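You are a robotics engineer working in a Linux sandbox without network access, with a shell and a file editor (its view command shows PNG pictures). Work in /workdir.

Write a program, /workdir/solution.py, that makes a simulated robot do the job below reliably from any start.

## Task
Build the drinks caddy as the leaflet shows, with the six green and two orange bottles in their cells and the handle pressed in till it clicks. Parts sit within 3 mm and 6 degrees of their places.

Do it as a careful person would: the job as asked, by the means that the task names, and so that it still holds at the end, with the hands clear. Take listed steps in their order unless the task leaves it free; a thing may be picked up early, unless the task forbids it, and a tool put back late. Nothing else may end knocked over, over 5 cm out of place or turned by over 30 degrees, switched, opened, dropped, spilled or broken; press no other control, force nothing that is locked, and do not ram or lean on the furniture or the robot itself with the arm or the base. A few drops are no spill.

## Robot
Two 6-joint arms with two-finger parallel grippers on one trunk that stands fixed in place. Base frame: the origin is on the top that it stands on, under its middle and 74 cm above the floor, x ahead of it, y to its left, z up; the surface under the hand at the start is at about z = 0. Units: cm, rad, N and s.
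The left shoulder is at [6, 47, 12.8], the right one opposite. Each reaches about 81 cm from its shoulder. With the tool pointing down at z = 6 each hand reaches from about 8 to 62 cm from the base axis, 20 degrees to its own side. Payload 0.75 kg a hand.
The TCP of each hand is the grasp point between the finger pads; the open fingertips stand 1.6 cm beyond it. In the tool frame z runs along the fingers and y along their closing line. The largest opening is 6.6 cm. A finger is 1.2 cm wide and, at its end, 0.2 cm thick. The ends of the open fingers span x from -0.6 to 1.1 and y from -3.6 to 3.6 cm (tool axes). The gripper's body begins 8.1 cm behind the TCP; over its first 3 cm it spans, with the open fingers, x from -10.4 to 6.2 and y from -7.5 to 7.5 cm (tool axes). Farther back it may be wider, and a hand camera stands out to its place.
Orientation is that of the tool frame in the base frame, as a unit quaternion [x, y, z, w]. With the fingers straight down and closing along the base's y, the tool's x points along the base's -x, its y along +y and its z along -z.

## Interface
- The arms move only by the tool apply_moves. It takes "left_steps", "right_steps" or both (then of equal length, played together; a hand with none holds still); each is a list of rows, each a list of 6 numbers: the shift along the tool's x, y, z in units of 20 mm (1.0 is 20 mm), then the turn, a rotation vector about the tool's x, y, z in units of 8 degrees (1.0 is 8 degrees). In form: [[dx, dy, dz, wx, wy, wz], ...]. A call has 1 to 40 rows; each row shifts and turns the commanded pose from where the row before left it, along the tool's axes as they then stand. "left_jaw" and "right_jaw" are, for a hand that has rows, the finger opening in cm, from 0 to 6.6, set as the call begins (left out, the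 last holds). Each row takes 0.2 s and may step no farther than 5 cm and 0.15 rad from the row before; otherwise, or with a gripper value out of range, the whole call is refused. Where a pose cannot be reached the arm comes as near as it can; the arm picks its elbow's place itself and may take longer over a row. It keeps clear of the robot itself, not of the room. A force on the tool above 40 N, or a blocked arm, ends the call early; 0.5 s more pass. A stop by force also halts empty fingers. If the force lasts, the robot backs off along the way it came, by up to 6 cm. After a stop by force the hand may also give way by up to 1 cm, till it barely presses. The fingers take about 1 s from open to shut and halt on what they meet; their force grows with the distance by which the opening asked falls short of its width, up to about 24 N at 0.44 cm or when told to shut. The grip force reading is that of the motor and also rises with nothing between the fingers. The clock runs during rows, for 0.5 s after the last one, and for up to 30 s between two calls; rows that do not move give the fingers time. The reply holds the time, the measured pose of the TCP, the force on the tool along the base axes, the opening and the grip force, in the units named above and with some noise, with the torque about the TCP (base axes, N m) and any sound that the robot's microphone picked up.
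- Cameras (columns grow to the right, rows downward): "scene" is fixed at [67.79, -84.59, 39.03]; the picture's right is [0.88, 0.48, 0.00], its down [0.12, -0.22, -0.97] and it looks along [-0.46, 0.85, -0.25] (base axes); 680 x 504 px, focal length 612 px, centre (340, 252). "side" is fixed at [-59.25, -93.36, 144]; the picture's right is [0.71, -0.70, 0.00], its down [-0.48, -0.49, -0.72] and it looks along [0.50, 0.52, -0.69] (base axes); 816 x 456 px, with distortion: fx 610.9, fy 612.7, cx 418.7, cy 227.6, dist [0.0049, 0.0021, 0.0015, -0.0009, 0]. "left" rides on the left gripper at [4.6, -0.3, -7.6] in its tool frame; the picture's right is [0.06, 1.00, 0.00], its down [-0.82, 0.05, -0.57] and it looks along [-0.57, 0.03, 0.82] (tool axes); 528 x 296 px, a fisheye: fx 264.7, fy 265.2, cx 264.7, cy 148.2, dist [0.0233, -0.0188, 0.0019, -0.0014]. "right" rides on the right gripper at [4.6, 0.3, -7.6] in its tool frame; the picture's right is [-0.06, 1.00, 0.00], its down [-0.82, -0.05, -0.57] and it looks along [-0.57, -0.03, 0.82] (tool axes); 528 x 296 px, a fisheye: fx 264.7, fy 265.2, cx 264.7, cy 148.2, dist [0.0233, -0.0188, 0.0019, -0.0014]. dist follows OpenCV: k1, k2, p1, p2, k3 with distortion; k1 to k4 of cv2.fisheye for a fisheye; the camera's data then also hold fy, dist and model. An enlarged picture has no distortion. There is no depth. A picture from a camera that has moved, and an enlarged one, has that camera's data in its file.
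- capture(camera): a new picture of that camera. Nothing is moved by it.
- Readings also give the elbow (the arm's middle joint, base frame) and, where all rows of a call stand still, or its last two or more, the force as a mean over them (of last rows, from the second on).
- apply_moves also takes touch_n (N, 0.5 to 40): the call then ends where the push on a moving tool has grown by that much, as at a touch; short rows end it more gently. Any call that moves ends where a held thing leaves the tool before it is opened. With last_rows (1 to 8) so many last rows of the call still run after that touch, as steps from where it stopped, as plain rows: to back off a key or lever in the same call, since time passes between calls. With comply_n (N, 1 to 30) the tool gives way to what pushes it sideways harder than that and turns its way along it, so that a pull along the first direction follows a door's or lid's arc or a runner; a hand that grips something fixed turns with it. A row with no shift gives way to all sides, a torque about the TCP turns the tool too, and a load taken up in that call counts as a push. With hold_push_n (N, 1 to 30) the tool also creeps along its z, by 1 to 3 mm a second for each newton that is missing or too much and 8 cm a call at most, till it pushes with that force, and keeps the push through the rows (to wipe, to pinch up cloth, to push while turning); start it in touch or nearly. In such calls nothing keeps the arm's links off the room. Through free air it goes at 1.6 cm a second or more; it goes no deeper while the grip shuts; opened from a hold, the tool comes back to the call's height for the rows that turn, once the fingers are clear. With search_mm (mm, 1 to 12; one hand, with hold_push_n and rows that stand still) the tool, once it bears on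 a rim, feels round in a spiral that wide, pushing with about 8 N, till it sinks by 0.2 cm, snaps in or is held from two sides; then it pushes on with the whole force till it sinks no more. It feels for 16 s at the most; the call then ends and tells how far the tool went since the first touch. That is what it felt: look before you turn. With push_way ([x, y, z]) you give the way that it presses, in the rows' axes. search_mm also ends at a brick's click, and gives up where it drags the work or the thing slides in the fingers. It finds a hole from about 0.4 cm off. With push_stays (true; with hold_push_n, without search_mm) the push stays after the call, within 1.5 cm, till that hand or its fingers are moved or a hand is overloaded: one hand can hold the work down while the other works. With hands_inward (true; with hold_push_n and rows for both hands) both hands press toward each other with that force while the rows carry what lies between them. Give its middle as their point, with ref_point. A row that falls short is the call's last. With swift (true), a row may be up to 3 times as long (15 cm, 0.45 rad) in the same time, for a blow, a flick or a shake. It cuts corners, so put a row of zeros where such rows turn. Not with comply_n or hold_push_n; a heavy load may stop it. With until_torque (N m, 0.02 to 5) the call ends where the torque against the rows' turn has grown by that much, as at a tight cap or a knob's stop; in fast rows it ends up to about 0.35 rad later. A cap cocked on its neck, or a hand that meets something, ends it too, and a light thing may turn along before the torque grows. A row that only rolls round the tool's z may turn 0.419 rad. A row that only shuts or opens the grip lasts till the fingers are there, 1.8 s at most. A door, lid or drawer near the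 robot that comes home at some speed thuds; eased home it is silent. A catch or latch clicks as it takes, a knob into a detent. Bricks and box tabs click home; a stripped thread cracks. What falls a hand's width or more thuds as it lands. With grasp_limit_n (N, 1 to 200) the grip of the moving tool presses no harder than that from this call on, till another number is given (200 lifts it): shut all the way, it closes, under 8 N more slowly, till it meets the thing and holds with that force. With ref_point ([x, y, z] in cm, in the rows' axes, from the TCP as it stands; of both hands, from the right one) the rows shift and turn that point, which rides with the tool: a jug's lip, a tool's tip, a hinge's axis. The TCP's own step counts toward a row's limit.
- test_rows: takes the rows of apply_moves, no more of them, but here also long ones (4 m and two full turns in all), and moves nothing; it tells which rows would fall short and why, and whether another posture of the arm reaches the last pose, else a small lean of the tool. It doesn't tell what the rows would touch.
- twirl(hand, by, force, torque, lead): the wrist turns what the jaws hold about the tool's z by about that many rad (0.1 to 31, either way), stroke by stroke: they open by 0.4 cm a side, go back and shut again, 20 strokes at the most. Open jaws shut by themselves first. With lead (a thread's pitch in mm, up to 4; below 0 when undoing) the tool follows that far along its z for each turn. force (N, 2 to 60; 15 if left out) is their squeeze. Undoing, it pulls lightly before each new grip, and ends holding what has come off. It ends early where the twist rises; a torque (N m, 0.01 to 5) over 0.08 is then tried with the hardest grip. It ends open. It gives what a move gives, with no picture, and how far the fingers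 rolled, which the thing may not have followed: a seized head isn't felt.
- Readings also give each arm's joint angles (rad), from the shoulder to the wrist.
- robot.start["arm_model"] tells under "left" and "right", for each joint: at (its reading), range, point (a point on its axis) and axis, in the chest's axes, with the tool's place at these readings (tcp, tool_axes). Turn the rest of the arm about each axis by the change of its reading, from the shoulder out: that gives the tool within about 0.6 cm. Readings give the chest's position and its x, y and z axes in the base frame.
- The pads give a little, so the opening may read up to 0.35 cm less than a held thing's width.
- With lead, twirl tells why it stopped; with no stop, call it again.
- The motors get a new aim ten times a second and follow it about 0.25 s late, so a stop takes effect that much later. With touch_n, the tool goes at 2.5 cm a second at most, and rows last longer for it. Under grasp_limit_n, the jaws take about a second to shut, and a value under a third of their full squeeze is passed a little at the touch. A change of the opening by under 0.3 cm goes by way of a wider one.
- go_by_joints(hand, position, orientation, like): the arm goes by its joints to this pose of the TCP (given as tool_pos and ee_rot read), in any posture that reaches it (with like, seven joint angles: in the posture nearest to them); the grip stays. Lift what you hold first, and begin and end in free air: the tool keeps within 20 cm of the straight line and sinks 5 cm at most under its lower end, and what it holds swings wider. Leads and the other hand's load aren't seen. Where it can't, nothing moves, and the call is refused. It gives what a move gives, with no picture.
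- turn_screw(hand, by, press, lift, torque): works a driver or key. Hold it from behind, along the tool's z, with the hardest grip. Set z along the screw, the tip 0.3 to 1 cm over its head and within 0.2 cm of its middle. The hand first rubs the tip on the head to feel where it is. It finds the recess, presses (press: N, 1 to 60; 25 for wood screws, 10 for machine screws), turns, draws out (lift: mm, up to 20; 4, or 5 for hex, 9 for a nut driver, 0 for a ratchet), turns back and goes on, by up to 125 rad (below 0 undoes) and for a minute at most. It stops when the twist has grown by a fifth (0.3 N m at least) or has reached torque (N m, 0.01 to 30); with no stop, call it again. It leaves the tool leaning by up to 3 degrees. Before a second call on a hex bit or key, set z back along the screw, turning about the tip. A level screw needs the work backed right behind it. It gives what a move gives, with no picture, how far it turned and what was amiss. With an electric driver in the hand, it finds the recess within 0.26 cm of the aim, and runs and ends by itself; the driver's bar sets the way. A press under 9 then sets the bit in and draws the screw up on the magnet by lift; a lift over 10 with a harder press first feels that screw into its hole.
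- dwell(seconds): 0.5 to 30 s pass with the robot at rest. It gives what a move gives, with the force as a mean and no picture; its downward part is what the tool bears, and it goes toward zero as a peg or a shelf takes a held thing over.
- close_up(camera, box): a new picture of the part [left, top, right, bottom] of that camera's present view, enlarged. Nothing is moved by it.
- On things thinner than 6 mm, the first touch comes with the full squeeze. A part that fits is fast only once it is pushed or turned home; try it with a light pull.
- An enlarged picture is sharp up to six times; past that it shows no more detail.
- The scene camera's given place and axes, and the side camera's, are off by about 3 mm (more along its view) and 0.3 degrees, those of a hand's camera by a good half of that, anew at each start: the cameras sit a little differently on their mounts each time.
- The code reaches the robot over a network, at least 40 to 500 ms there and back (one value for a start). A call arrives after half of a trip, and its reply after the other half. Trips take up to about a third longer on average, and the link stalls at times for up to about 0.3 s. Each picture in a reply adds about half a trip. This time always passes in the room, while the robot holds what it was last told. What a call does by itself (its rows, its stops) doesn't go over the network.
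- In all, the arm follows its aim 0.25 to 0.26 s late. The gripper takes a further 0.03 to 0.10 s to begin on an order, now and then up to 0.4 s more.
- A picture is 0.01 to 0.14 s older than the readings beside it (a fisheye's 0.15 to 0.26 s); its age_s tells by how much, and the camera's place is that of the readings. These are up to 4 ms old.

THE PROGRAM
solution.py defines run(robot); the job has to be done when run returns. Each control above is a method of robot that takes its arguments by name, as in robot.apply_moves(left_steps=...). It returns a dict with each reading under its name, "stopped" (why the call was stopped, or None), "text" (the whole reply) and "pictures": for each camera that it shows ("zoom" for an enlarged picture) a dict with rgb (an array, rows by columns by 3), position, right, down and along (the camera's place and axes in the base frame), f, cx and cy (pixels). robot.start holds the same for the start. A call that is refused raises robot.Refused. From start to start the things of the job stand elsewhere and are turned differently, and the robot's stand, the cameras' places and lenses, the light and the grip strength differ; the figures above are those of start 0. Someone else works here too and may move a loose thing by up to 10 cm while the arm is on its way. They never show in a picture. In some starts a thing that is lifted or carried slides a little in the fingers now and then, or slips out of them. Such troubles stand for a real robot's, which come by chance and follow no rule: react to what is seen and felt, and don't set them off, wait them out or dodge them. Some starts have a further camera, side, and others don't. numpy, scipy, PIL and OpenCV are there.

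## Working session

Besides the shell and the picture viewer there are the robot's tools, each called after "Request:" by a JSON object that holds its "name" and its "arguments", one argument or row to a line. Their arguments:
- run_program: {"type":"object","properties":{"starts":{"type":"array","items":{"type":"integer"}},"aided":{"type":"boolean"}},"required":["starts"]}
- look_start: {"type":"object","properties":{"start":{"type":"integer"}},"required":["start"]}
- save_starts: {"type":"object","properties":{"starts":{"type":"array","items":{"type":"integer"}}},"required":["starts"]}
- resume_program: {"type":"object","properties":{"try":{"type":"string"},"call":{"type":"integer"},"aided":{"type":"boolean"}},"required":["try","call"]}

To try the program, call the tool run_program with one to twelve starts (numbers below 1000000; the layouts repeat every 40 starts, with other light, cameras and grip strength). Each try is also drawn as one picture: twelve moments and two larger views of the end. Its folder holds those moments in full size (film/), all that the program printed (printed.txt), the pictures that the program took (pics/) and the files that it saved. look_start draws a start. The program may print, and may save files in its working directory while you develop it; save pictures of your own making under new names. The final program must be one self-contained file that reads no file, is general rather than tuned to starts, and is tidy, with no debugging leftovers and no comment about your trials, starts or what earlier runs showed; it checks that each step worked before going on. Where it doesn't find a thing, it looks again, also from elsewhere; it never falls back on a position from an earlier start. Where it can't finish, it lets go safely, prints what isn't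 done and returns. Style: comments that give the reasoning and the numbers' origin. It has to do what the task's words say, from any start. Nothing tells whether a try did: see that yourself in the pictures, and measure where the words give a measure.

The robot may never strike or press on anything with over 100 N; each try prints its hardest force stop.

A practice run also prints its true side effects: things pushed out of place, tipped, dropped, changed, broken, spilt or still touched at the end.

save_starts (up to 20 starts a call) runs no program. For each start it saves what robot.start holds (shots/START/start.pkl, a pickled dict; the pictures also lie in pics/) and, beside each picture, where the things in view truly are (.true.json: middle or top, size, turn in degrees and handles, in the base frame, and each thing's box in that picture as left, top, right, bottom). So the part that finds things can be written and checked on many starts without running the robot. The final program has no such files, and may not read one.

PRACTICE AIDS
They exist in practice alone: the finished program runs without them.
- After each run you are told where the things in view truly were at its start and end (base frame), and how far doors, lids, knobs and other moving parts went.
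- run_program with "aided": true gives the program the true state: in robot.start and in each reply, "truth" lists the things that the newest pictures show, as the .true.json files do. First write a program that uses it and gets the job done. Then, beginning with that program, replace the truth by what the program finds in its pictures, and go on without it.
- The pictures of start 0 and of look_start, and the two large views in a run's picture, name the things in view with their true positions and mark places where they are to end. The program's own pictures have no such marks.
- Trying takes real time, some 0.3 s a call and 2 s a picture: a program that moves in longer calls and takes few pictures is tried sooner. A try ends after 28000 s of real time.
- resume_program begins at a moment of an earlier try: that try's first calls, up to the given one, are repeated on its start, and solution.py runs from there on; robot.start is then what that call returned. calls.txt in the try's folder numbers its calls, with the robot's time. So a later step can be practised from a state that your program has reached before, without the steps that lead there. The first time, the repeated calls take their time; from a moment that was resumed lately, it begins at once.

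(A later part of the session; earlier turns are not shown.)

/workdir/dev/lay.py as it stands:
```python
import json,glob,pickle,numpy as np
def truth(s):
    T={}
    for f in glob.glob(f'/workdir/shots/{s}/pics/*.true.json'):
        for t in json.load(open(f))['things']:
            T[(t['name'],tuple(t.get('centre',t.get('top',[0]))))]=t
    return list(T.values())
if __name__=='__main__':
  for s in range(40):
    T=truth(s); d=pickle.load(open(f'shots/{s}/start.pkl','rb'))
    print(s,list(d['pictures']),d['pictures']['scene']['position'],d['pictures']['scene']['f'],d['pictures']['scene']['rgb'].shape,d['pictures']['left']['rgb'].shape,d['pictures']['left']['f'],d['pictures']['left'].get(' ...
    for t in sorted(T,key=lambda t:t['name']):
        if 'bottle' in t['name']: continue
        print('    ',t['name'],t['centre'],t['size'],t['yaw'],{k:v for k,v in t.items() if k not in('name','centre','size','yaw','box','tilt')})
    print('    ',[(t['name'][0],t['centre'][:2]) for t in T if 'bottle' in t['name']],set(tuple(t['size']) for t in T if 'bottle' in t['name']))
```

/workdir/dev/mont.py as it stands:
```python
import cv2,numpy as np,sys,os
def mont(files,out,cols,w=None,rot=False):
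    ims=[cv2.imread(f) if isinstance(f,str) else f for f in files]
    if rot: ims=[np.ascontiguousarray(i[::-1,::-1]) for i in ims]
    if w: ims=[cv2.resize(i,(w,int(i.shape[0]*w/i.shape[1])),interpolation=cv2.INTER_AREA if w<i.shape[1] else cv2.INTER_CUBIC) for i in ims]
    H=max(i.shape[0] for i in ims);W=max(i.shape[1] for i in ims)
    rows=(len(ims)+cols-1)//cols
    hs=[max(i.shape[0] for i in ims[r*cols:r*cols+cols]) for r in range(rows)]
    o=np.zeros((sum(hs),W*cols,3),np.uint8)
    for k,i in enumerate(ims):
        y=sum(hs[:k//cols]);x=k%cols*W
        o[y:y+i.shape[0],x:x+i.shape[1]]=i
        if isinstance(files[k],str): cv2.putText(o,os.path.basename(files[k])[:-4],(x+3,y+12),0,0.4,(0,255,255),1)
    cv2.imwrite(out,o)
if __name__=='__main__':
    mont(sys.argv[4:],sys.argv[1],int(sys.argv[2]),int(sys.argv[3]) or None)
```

View /workdir/view/a.png

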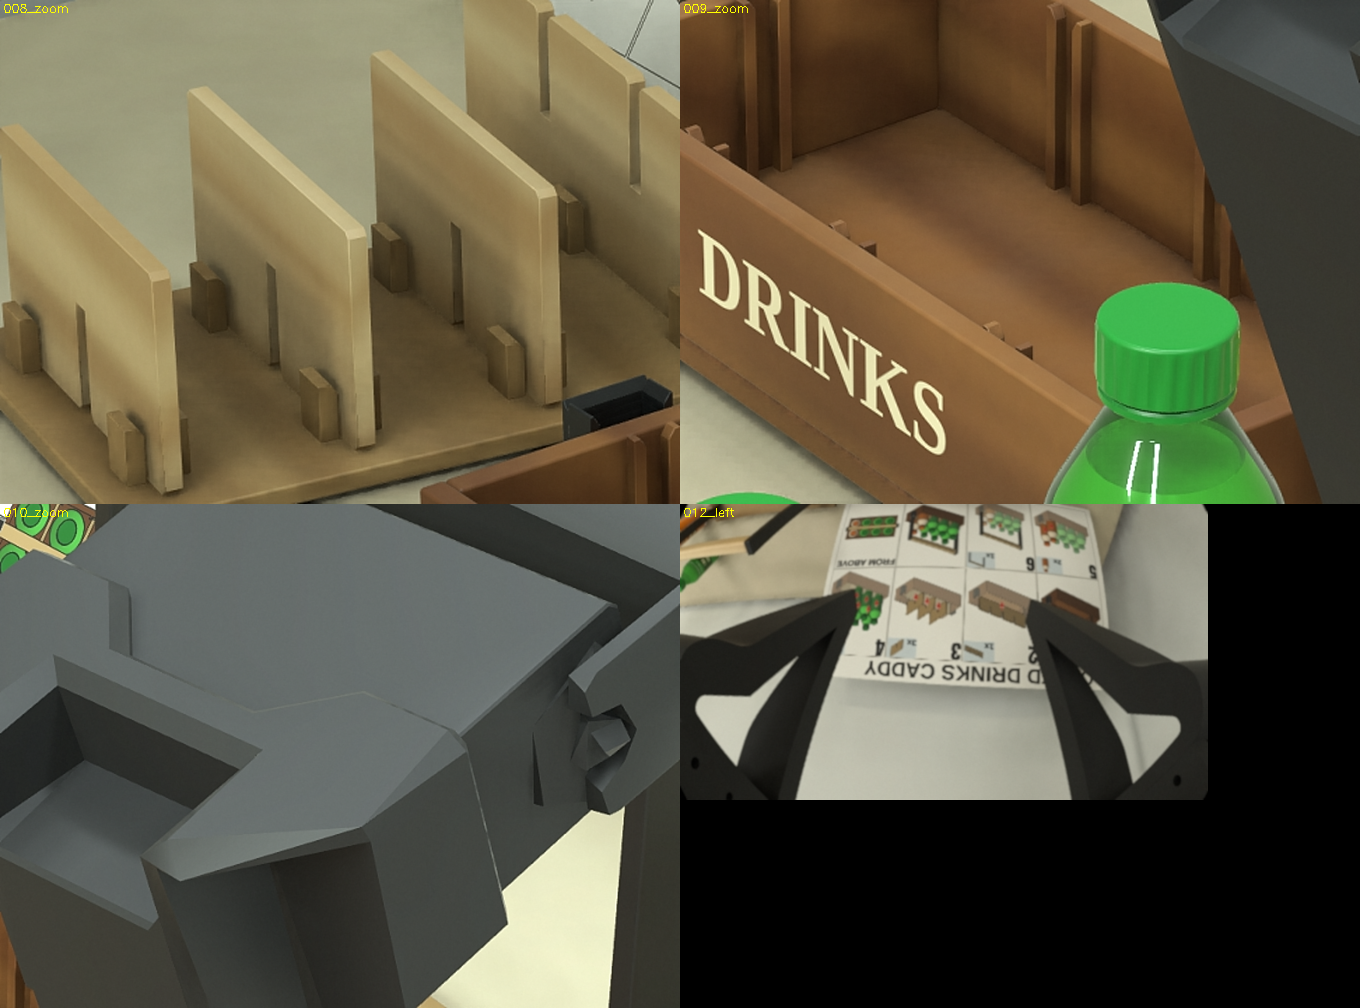

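```bash
cd /workdir; cat > dev/log.py <<'E'
import pickle as _pickle
class Logged:
    """Development only: records every call and reply."""
    def __init__(s,robot):
        s._r=robot;s.start=robot.start;s.Refused=robot.Refused;s.log=[('start',{},s._slim(robot.start))]
    def _slim(s,r):
        r=dict(r);r['pictures']={k:{a:b for a,b in v.items() if a!='rgb'} for k,v in r.get('pictures',{}).items()};return r
    def __getattr__(s,n):
        def f(**k):
            r=getattr(s._r,n)(**k);s.log.append((n,k,s._slim(r)));return r
        return f
    def save(s):
        _pickle.dump(s.log,open('log.pkl','wb'))
E
cat > dev/base0.py <<'E'
import numpy as np, cv2
from scipy.spatial.transform import Rotation as Rot
def tool_R(az,tilt,roll=0.0):
    R0=np.array([[-1,0,0],[0,1,0],[0,0,-1.]])
    az,tilt,roll=np.radians([az,tilt,roll])
    return Rot.from_euler('z',az).as_matrix()@Rot.from_euler('y',-tilt).as_matrix()@R0@Rot.from_euler('z',roll).as_matrix()
class Hand:
    def __init__(s,robot,side):
        s.r=robot;s.side=side;s.sync(robot.start)
    def sync(s,r):
        s.p=np.array(r[s.side+'_tool_pos'],float);s.R=Rot.from_quat(r[s.side+'_ee_rot']).as_matrix()
    def rows(s,p,R,step=3.0,rstep=0.12):
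        n=int(max(1,np.ceil(np.linalg.norm(p-s.p)/step),np.ceil(Rot.from_matrix(s.R.T@R).magnitude()/rstep)))
        w=Rot.from_matrix(s.R.T@R).as_rotvec()/n; d=(p-s.p)/n; out=[];Rc=s.R
        for i in range(n):
            out.append([float(v) for v in np.r_[Rc.T@d/2,w/np.radians(8)]]);Rc=Rc@Rot.from_rotvec(w).as_matrix()
        return out
    def go(s,p,R=None,step=3.0,still=0,quiet=False,**k):
        p=np.array(p,float);R=s.R if R is None else R
        rows=s.rows(p,R,step)+[[0]*6]*still
        for i in range(0,len(rows),40):
            r=s.r.apply_moves(**{s.side+'_steps':rows[i:i+40]},**k)
        s.p,s.R=p,R;s.last=r
        if not quiet or r['stopped']: print(s.side,'go',p.round(2),'err',(r[s.side+'_tool_pos']-p).round(2),np.degrees(Rot.from_matrix(Rot.from_quat(r[s.side+'_ee_rot']).as_matrix()@R.T).as_rotvec()).round(2),r['stopped'],r[s.side+'_ft_force'],r['t'])
        if r['stopped']: s.sync(r)
        return r
def proj(c,P):
    d=np.array(P,float)-c['position'];x,y,z=d@c['right'],d@c['down'],d@c['along']
    if c.get('model')=='fisheye':
        r=np.hypot(x,y);t=np.arctan2(r,z);return c['cx']+c['f']*t*x/r,c['cy']+c['f']*t*y/r
    return c['cx']+c['f']*x/z,c['cy']+c['f']*y/z
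def zoom(robot,cam,c,P,w,h=None):
    H,W=c['rgb'].shape[:2];h=h or w*H/W
    u,v=proj(c,P);u=np.clip(u,w/2,W-w/2);v=np.clip(v,h/2,H-h/2)
    return robot.close_up(camera=cam,box=[int(u-w/2),int(v-h/2),int(u+w/2),int(v+h/2)])
E
cat dev/log.py dev/base0.py > solution.py; cat >> solution.py <<'E'
def run(robot):
    robot=Logged(robot)
    try: main(robot)
    finally: robot.save()
def main(robot):
    L=Hand(robot,'left');Rr=Hand(robot,'right')
    sc=robot.start['pictures']['scene']
    Rr.go([32,-20,32],tool_R(28,0))
    zoom(robot,'scene',sc,[32,-20,42],340)
    Rr.go([32,-20,32],tool_R(118,0))
    zoom(robot,'scene',sc,[32,-20,42],340)
    Rr.go([32,-20,32],still=6,right_jaw=0.6)
    zoom(robot,'scene',sc,[32,-20,36],170)
    robot.capture(camera='right')
    Rr.go([32,-20,32],tool_R(28,0))
    zoom(robot,'scene',sc,[32,-20,36],170)
    Rr.go([30,-40,32],tool_R(20,0))
    L.go(L.p+[0,0,6])
    C=np.array([30.8,13.7,0]);a=np.radians(104);u=np.array([np.cos(a),np.sin(a),0]);v=np.array([-u[1],u[0],0]);Z=np.array([0,0,1.])
    def look(p,R,zs=()):
        L.go(p,R,still=2);c=robot.capture(camera='left')['pictures']['left']
        for P,w in zs: zoom(robot,'left',c,P,w,w)
    look(C+10*u+22*Z,tool_R(-76,0))
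    look(C+16*u+20*Z,tool_R(-76,-15),[(C+13.5*u+7*Z,70)])
    look(C+10*u+13*Z,tool_R(-76,-20),[(C+13.5*u+7*Z,100)])
    look(C+0*u+14*Z,tool_R(-76,0),[(C-12.5*u+4*Z,110)])
    look(C+0*u+24*Z,tool_R(14,-20),[(C+7*Z,260)])
    look(C+2*v+14*Z,tool_R(14,-10),[(C-6*v+4*Z,130),(C-6*v+7*Z,60)])
    look(C+2*v+14*u+14*Z,tool_R(14,-10),[(C+13.5*u+7*Z,100)])
    look(C+8*v+18*u+10*Z,tool_R(0,0),[(C+13.5*u+4*Z,130)])
    look([35,30,18],tool_R(-20,10),[([50.4,22.7,3],80)])
    look([40,30,28],tool_R(-30,10),[([50.4,22.7,20],80)])
    look([30,42,22],tool_R(0,0),[([42,46.7,4],160)])
    look([36,42,24],tool_R(0,40))
    robot.close_up(camera='left',box=[130,20,400,290])
    look([44,30,22],tool_R(0,40))
    robot.close_up(camera='left',box=[170,0,360,190])
E
```

```text
(no output)
```

Request:
{"name": "run_program", "arguments": {
  "starts": [0],
  "aided": true
}}

```text
start 0: the program ran to its end; ended at 51 s after 50 calls; force stops 0; side effects: none; picture: runs/005_start0/film.png
truly, at the start (base frame, cm): drinks caddy middle [30.8, 13.7, 3.5], turned 104.0 degrees; long divider middle [51.1, 46.9, 4.3], turned -89.0 degrees; short divider middle [33.1, 46.4, 4.3], turned -89.0 degrees; short divider middle [39.1, 46.6, 4.3], turned -89.0 degrees; short divider middle [45.1, 46.7, 4.3], turned -89.0 degrees; lime soda bottle middle [37.6, -11.5, 7.6], turned -11.0 degrees; lime soda bottle middle [29.2, -8.4, 7.6], turned 173.0 degrees; lime soda bottle middle [11.7, -6.9, 7.6], turned 118.0 degrees; orange soda bottle middle [55.5, -18.8, 7.6], turned -140.0 degrees; lime soda bottle middle [15.2, -23.4, 7.6], turned 94.0 degrees; lime soda bottle middle [18.4, -35.0, 7.6], turned 159.0 degrees; lime soda bottle middle [36.4, -22.3, 7.6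], turned -81.0 degrees; orange soda bottle middle [35.7, -35.9, 7.6], turned 58.0 degrees; caddy handle middle [52.8, 9.1, 11.2], turned -80.0 degrees; handle holder middle [52.8, 9.1, 2.0], turned -80.0 degrees; divider holder middle [42.1, 46.7, 1.3], turned -89.0 degrees
truly, at the end (base frame, cm): drinks caddy middle [30.8, 13.7, 3.5], turned 104.0 degrees; long divider middle [51.1, 46.9, 4.3], turned -89.0 degrees; short divider middle [33.1, 46.4, 4.3], turned -89.0 degrees; short divider middle [39.1, 46.6, 4.3], turned -89.0 degrees; short divider middle [45.1, 46.7, 4.3], turned -89.0 degrees; lime soda bottle middle [37.6, -11.5, 7.6], turned -11.0 degrees; lime soda bottle middle [29.2, -8.4, 7.6], turned 173.0 degrees; lime soda bottle middle [11.7, -6.9, 7.6], turned 118.0 degrees; orange soda bottle middle [55.5, -18.8, 7.6], turned -140.0 degrees; lime soda bottle middle [15.2, -23.4, 7.6], turned 94.0 degrees; lime soda bottle middle [18.4, -35.0, 7.6], turned 159.0 degrees; lime soda bottle middle [36.4, -22.3, 7.6], turned -81.0 degrees; orange soda bottle middle [35.7, -35.9, 7.6], turned 58.0 degrees; caddy handle middle [52.8, 9.1, 11.2], turned -80.0 degrees; divider holder middle [42.1, 46.7, 1.3], turned -89.0 degrees; handle holder middle [52.8, 9.1, 2.0], turned -80.0 degrees
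right go [ 32. -20.  32.] err [ 0.18  0.25 -0.61] [-0.92  0.83 -0.09] None [0.4, -0.7, -3.2] 1.6
right go [ 32. -20.  32.] err [ 0.11  0.21 -0.23] [-0.08  0.31 -0.26] None [3.7, 3.5, 2.8] 5.3
right go [ 32. -20.  32.] err [ 0.1   0.18 -0.22] [-0.08  0.31 -0.01] None [2.5, 3.3, 1.9] 8.4
right go [ 32. -20.  32.] err [ 0.08  0.09 -0.21] [-0.06  0.22  0.38] None [2.2, 1.3, 2.1] 12.3
right go [ 30. -40.  32.] err [0.18 0.18 0.  ] [ 0.72 -0.11  0.15] None [3.3, 0.4, 2.9] 14.7
left go [36.32 20.67 28.85] err [-0.18  0.1   0.  ] [ 0.11  0.   -0.12] None [-3.8, 4.3, -4.2] 15.7
left go [28.38 23.4  22.  ] err [ 0.25  0.03 -0.07] [ 0.25 -0.05  0.95] None [3.4, -3.4, 2.2] 19.2
left go [26.93 29.22 20.  ] err [-0.11 -0.27  0.05] [-0.26 -0.06 -0.07] None [2.1, -3.8, 0.8] 21.1
left go [28.38 23.4  13.  ] err [-0.03  0.37  0.12] [-0.06 -0.07 -0.08] None [-2.0, 4.3, 0.6] 23.4
left go [30.8 13.7 14. ] err [ 0.16  0.44 -0.01] [ 0.52 -0.26  0.29] None [-2.8, 5.5, -0.5] 25.7
left go [30.8 13.7 24. ] err [-0.27  0.   -0.29] [ 0.31 -0.13 -0.4 ] None [-1.3, 1.0, -0.5] 30.0
left go [28.86 13.22 14.  ] err [ 0.24  0.21 -0.42] [ 0.49  0.34 -0.1 ] None [4.0, -4.5, 0.5] 32.3
left go [25.47 26.8  14.  ] err [ 0.12 -0.17 -0.19] [ 0.05  0.06 -0.17] None [3.5, -3.8, 1.0] 35.1
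left go [18.68 29.23 10.  ] err [ 0.03 -0.05  0.05] [ 0.   -0.23  0.23] None [2.2, -2.6, 0.8] 37.2
left go [35. 30. 18.] err [-0.4   0.09 -0.1 ] [-0.17  0.24 -0.02] None [-4.0, 1.7, -1.6] 40.1
left go [40. 30. 28.] err [-0.12  0.07 -0.22] [-0.21  0.32  0.08] None [-4.7, 1.8, -3.0] 42.5
left go [30. 42. 22.] err [ 0.07 -0.06 -0.12] [-0.46  0.11 -0.34] None [3.4, -1.3, 1.6] 45.2
left go [36. 42. 24.] err [-0.07  0.2  -0.12] [-0.44  0.27  0.21] None [3.1, 1.2, 1.9] 47.9
left go [44. 30. 22.] err [ 0.06  0.43 -0.25] [-0.04  0.38  0.11] None [-3.9, 3.4, -1.5] 50.6
```

```bash
cd /workdir; ls runs/005_start0; cd runs/005_start0/pics; ls *.png | tr '\n' ' '; python3 /workdir/dev/mont.py /workdir/view/a.png 2 0 $(ls *zoom.png | head -4);  python3 /workdir/dev/mont.py /workdir/view/b.png 3 0 $(ls *zoom.png | tail -n +5 | head -9);  python3 /workdir/dev/mont.py /workdir/view/c.png 2 0 $(ls *zoom.png | tail -n +14); python3 /workdir/dev/mont.py /workdir/view/d.png 3 0 $(ls *left.png | tail -n +2 | head -11) $(ls *right.png | tail -1)
```

```text
calls.txt
film
film.png
log.pkl
pics
printed.txt
solution.py
000_left.png 000_right.png 000_scene.png 000_side.png 002_zoom.png 005_zoom.png 007_zoom.png 008_right.png 011_zoom.png 016_left.png 018_left.png 019_zoom.png 021_left.png 022_zoom.png 025_left.png 026_zoom.png 028_left.png 029_zoom.png 032_left.png 033_zoom.png 034_zoom.png 036_left.png 037_zoom.png 039_left.png 041_zoom.png 043_left.png 044_zoom.png 047_left.png 048_zoom.png 050_left.png 051_zoom.png 054_left.png 055_zoom.png 057_left.png 058_zoom.png 
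```

View /workdir/view/a.png

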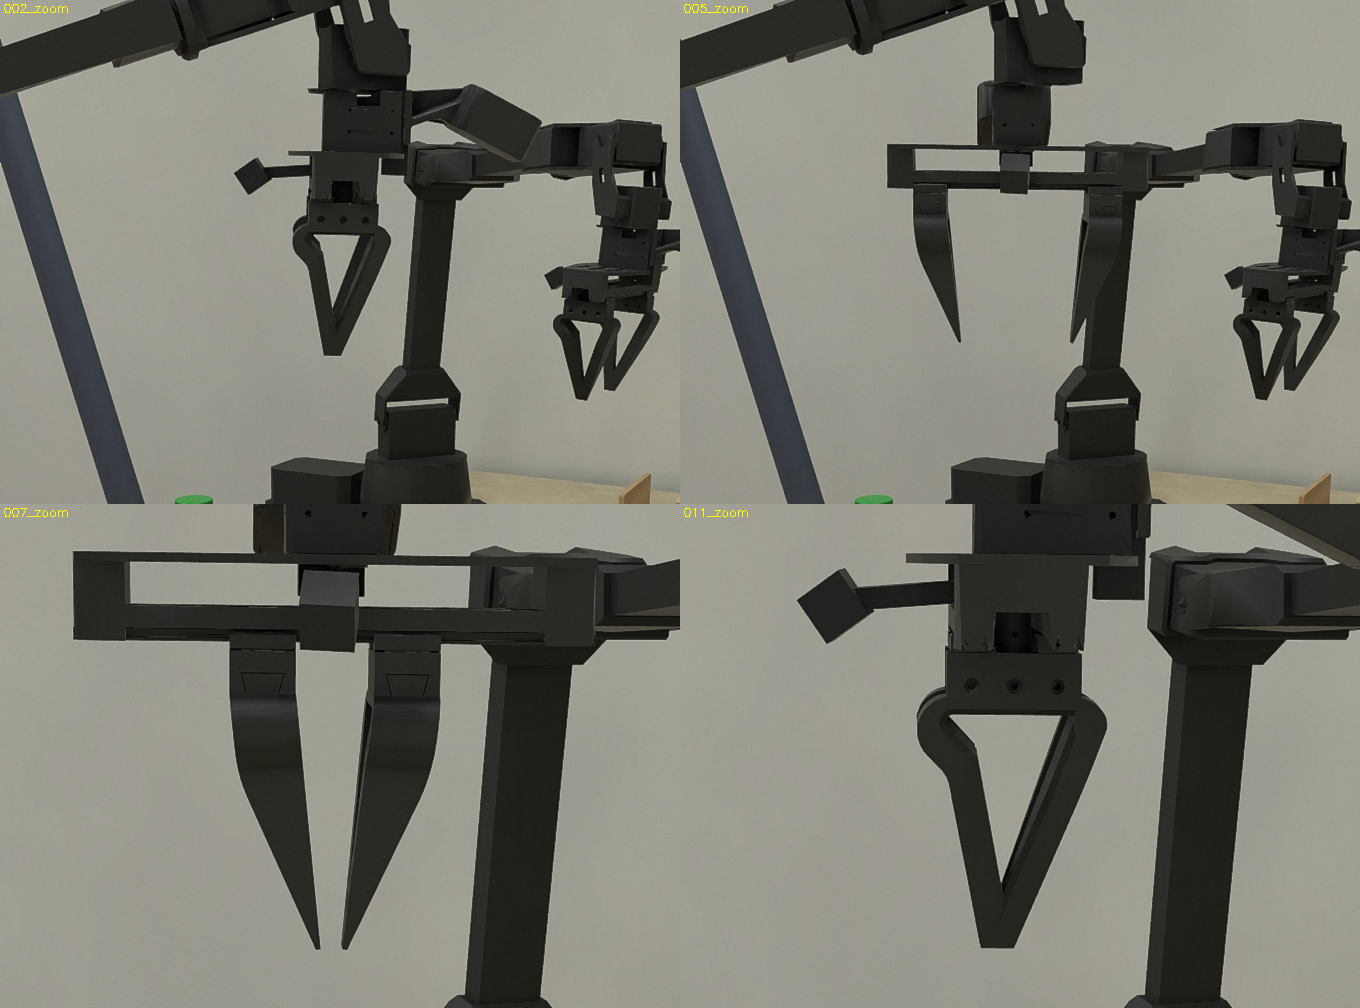

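View /workdir/view/b.png

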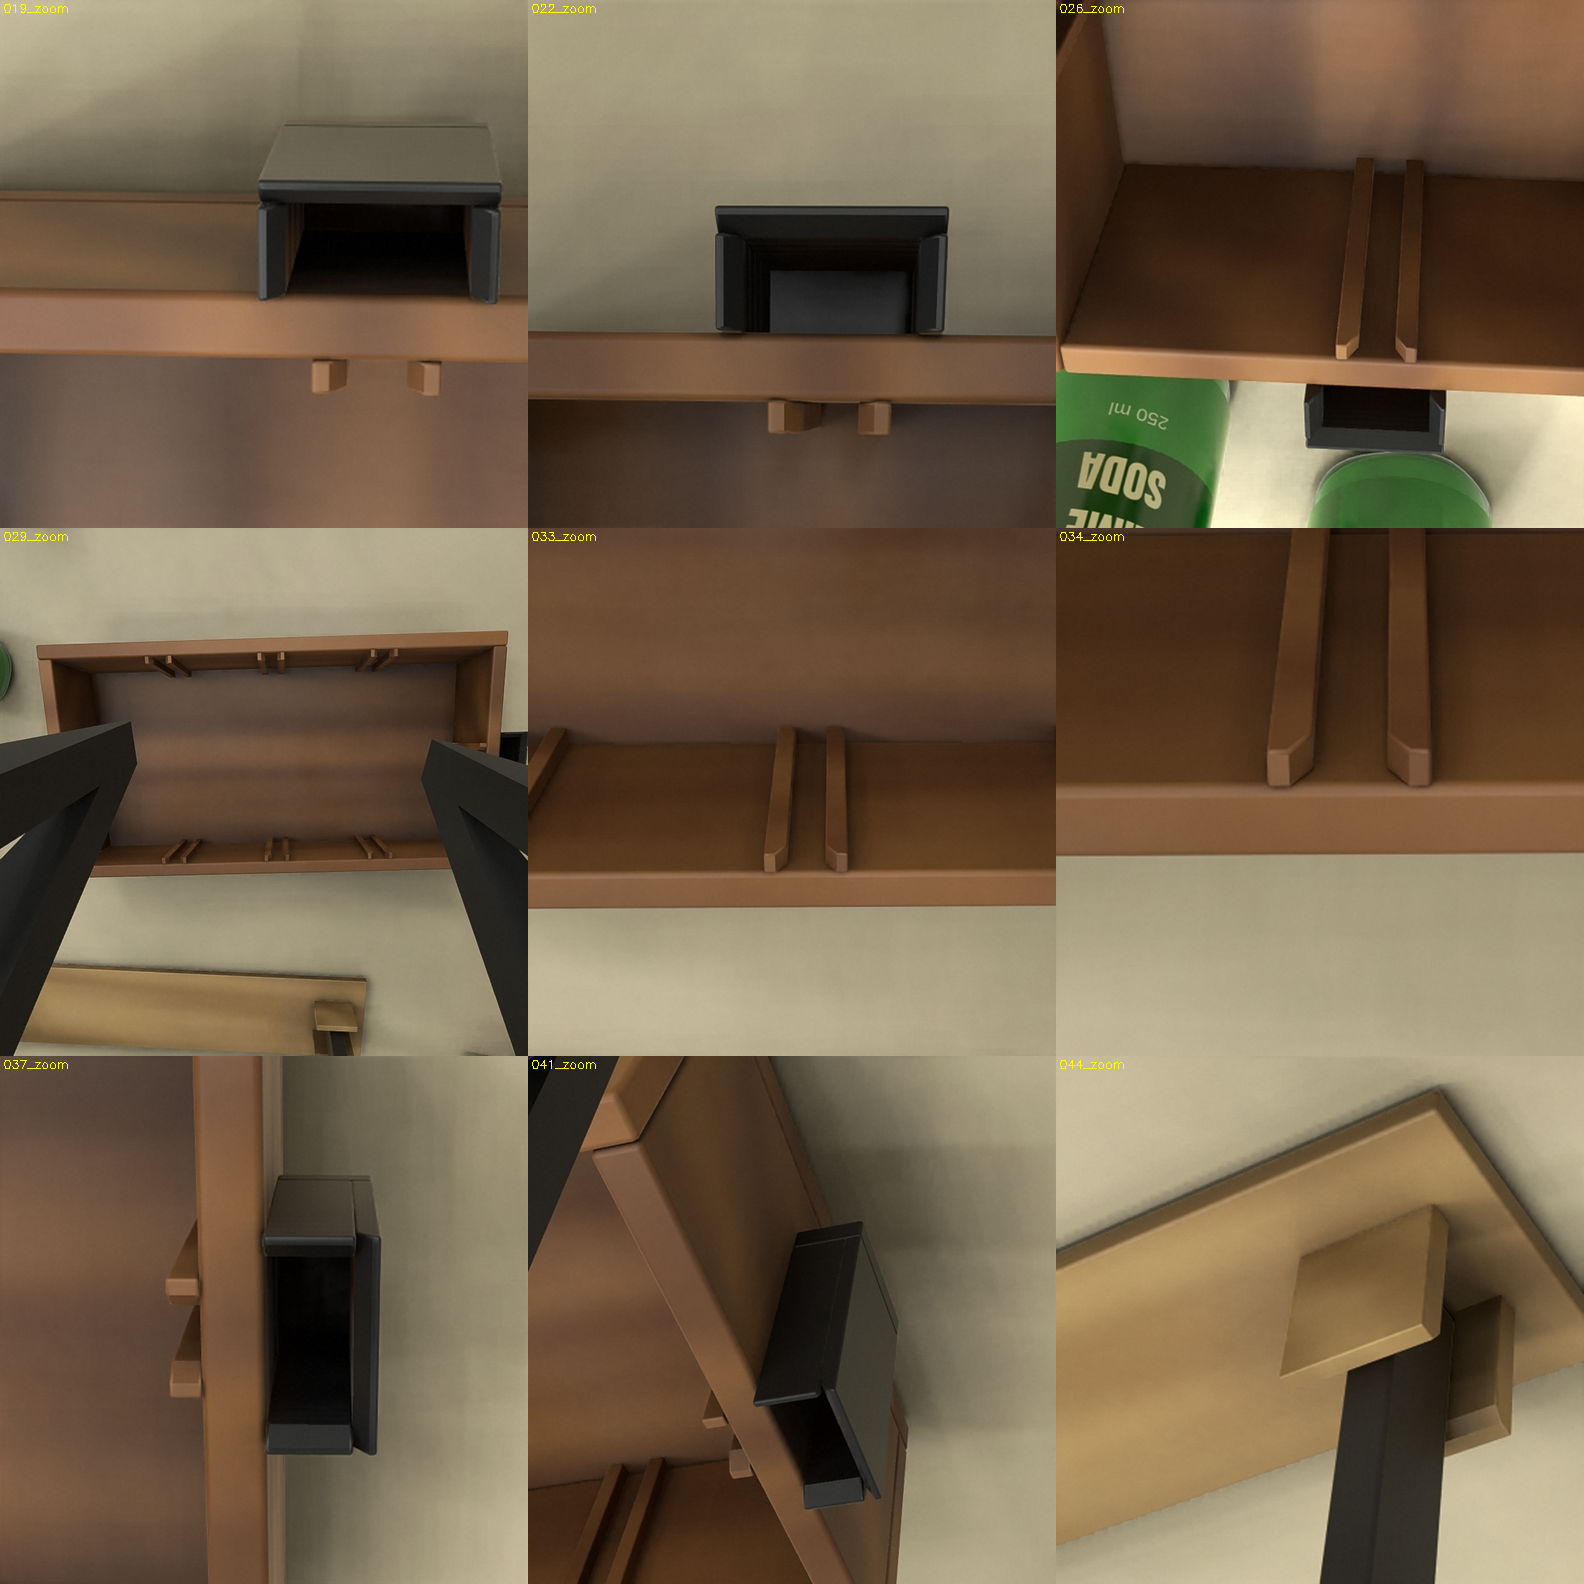

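View /workdir/view/c.png

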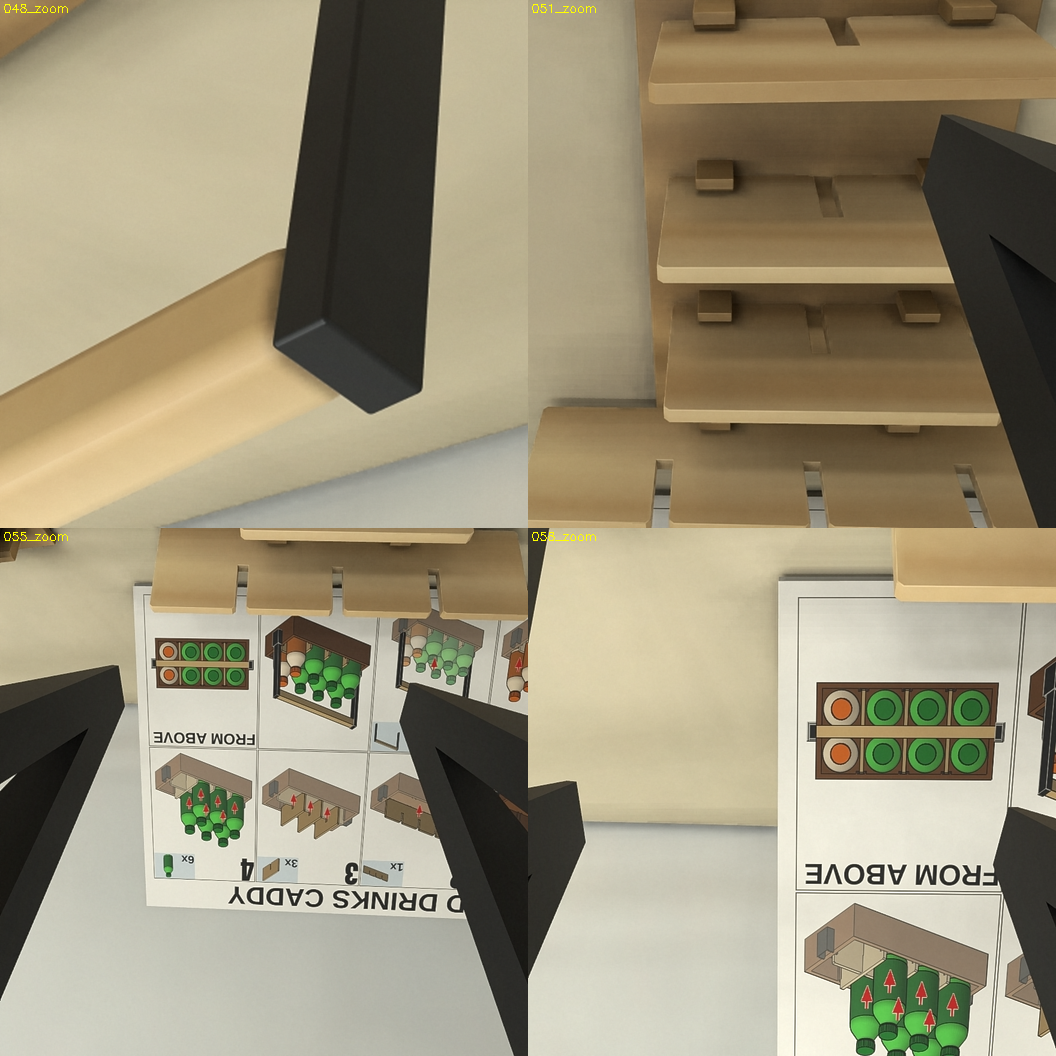

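View /workdir/view/d.png

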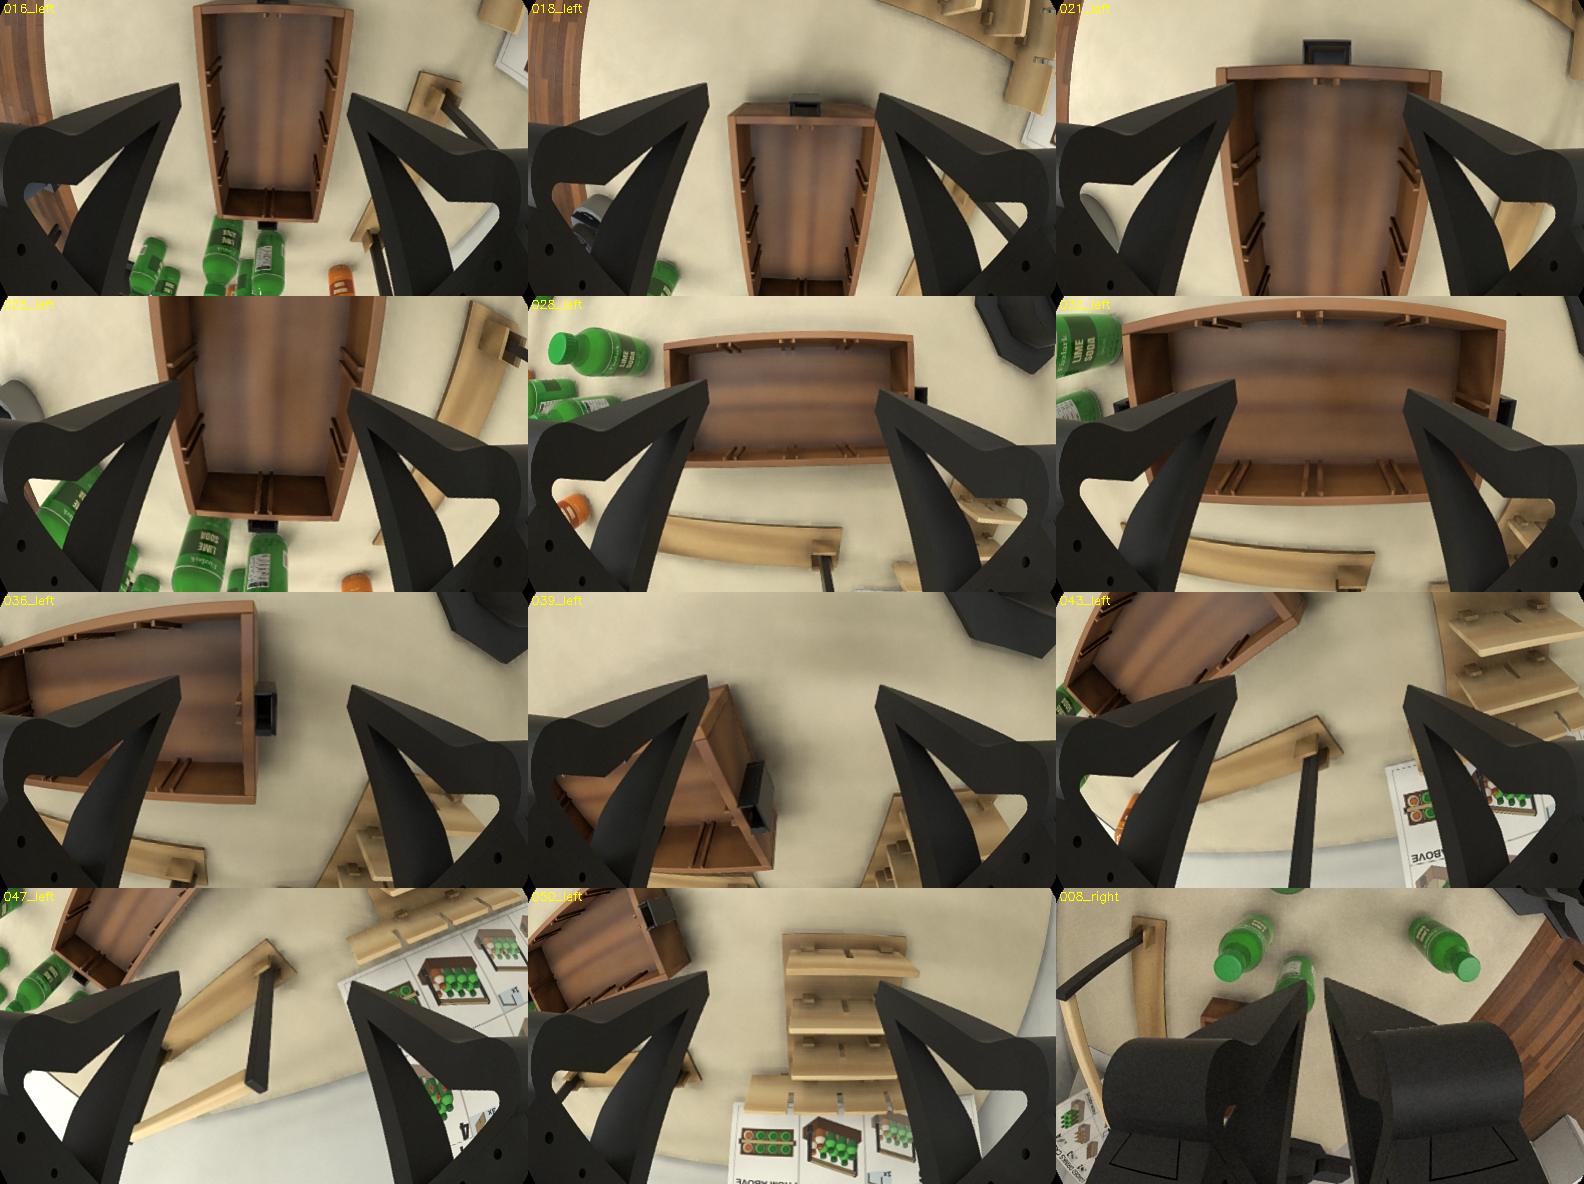

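```bash
cd /workdir; python3 dev/mont.py view/a.png 5 380 $(for s in 2 3 4 7 8 10 12 15 16 19 21 24 25 28 31 33 35 37 38 39; do echo shots/$s/pics/000_left.png; done) $(for s in 2 4 7 12 15 ; do echo shots/$s/pics/000_right.png; done); python3 - <<'E'
import sys; sys.path.insert(0,'dev')
from lay import *
print([[t['yaw'] for t in truth(s) if 'drinks' in t['name']][0] for s in range(40)])
print([(s,t['centre'],t['yaw']) for s in range(40) for t in truth(s) if 'leaf' in t['name']])
E
```

```text
[104.0, -88.0, -89.0, -4.0, -80.0, -87.0, -92.0, -91.0, 92.0, 92.0, -16.0, -10.0, -12.0, -63.0, -87.0, -96.0, -99.0, -173.0, 157.0, 134.0, 126.0, -111.0, 102.0, -94.0, -95.0, -91.0, 101.0, -36.0, -13.0, -78.0, 60.0, -13.0, 179.0, -74.0, -115.0, -179.0, -154.0, -150.0, -162.0, -177.0]
[(15, [64.5, 43.0, 13.3], -90.0), (16, [68.2, 51.6, 13.3], -89.0), (25, [62.1, 44.0, 13.3], -89.0), (28, [68.7, 34.6, 13.3], -93.0)]
```

View /workdir/view/a.png

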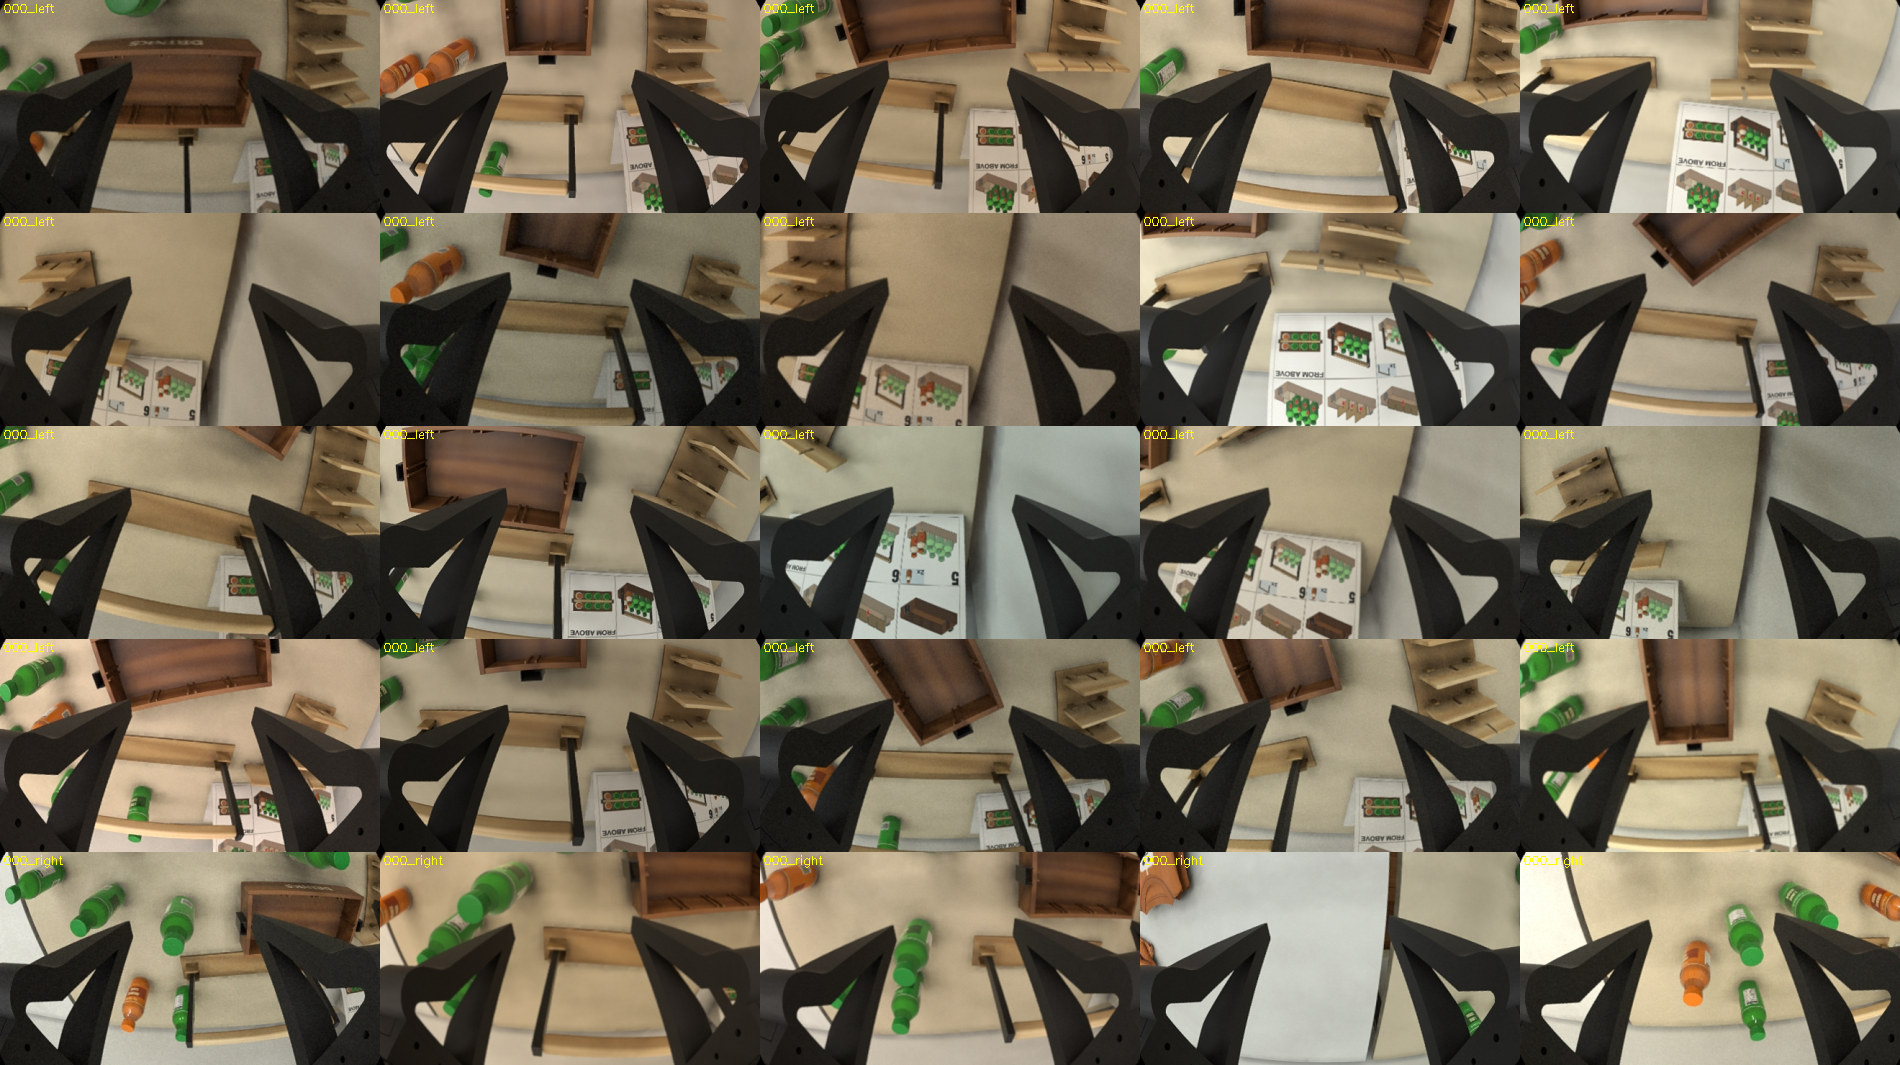

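```bash
cd /workdir; cat >> dev/base0.py <<'E'
def ik(side,p,R):
    sg=1 if side=='right' else -1
    w=p-19.974*R[:,2]-np.array([6,-47*sg,12.8]);d=np.linalg.norm(w)
    if d>60.0: return None
    q1=np.arctan2(w[1],w[0]);a=np.arctan2(np.hypot(w[0],w[1]),w[2])
    b=np.arccos((30.594**2+d*d-900)/(2*30.594*d));c=np.arccos((900+d*d-30.594**2)/(60*d))
    q2=a-b-0.1974;q4=a+c-q2
    M=(Rot.from_euler('ZY',[q1,a+c]).as_matrix().T@R)
    q5,q6,q7=Rot.from_matrix(M).as_euler('ZYZ')
    q=np.array([sg*q1,q2,0,q4,sg*q5,q6,sg*q7])
    if q2>1.2 or q6>2.15 or abs(q7)>3.0 or q6<0.3: return None
    return q
E
cat dev/log.py dev/base0.py > solution.py; cat >> solution.py <<'E'
def run(robot):
    robot=Logged(robot)
    try: main(robot)
    finally: robot.save()
def main(robot):
    H={s:Hand(robot,s) for s in('left','right')}
    T=robot.start['truth'];C=np.array([t['centre'] for t in T if t['name']=='drinks caddy'][0])
    park={'left':([28,42,30],tool_R(-10,0)),'right':([28,-45,30],tool_R(0,0))}
    for s in H: H[s].go(H[s].p*[1,1,0]+[0,0,30],quiet=True);H[s].go(*park[s],quiet=True)
    sc=robot.start['pictures']['scene']
    B=sorted([t for t in T if 'bottle' in t['name']],key=lambda t:np.linalg.norm(t['centre']-sc['position']))
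    for b in B[:3]:
        w=sc['f']*19/np.linalg.norm(b['centre']-sc['position']);zoom(robot,'scene',sc,b['centre'],w*680/504)
    h=H['right']
    for d in (58,59,59.5,60,60.3,60.6,61):
        R=tool_R(30,40);w=np.array([6,-47,12.8])+d*np.array([np.cos(.5)*np.cos(.3),np.sin(.5)*np.cos(.3),np.sin(.3)])
        print(d,robot.test_rows(right_steps=h.rows(w+19.974*R[:,2],R,step=4))['text'])
    rng=np.random.default_rng(int(C[0]*10))
    for s,h in H.items():
        S=np.array([6,47 if s=='left' else -47]);n=0
        while n<32:
            az0=np.degrees(np.arctan2(*(C[:2]-S)[::-1]))
            R=tool_R(az0+rng.uniform(-60,60),rng.uniform(-15,45),rng.uniform(-150,150) if n%2 else rng.uniform(-40,40))
            d=R@np.array([-0.42,0,0.9]);dist=rng.uniform(24,42)
            cam=C+rng.normal(0,2,3)-dist*d;p=cam-R@[4.6,0,-7.6]
            if not(14<p[0]<48 and abs(p[1])<42 and (25 if p[0]>30 else 20)<p[2]<38): continue
            if (p+R@[-12,0,-8.5])[2]<24 or (p+R@[-12,0,-8.5])[0]<10: continue
            q=[ik(s,h.p+(p-h.p)*f,h.R@Rot.from_rotvec(Rot.from_matrix(h.R.T@R).as_rotvec()*f).as_matrix()) for f in np.linspace(0,1,12)]
            if any(k is None for k in q) or np.abs(np.diff(q,axis=0)).max()>1: continue
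            if Rot.from_matrix(h.R.T@R).magnitude()>2.2: continue
            n+=1
            r=h.go(p,R,still=2,quiet=True);robot.capture(camera=s)
            if n%8==0:
                # same pose approached from the opposite sides: shows play in the joints
                for dp in ([2,2,2],[-2,-2,-1]):
                    h.go(p+dp,R@Rot.from_rotvec(np.array(dp)*.04).as_matrix(),quiet=True);h.go(p,R,still=2);robot.capture(camera=s)
        h.go(*park[s],quiet=True)
    h=H['left']
    for i in range(6): h.go(h.p+[0.1,0,0])
    for i in range(8): h.go(h.p-[0.1,0,0])
    h.go(h.p,still=10);h.go(h.p,still=10)
E
```

```text
(no output)
```

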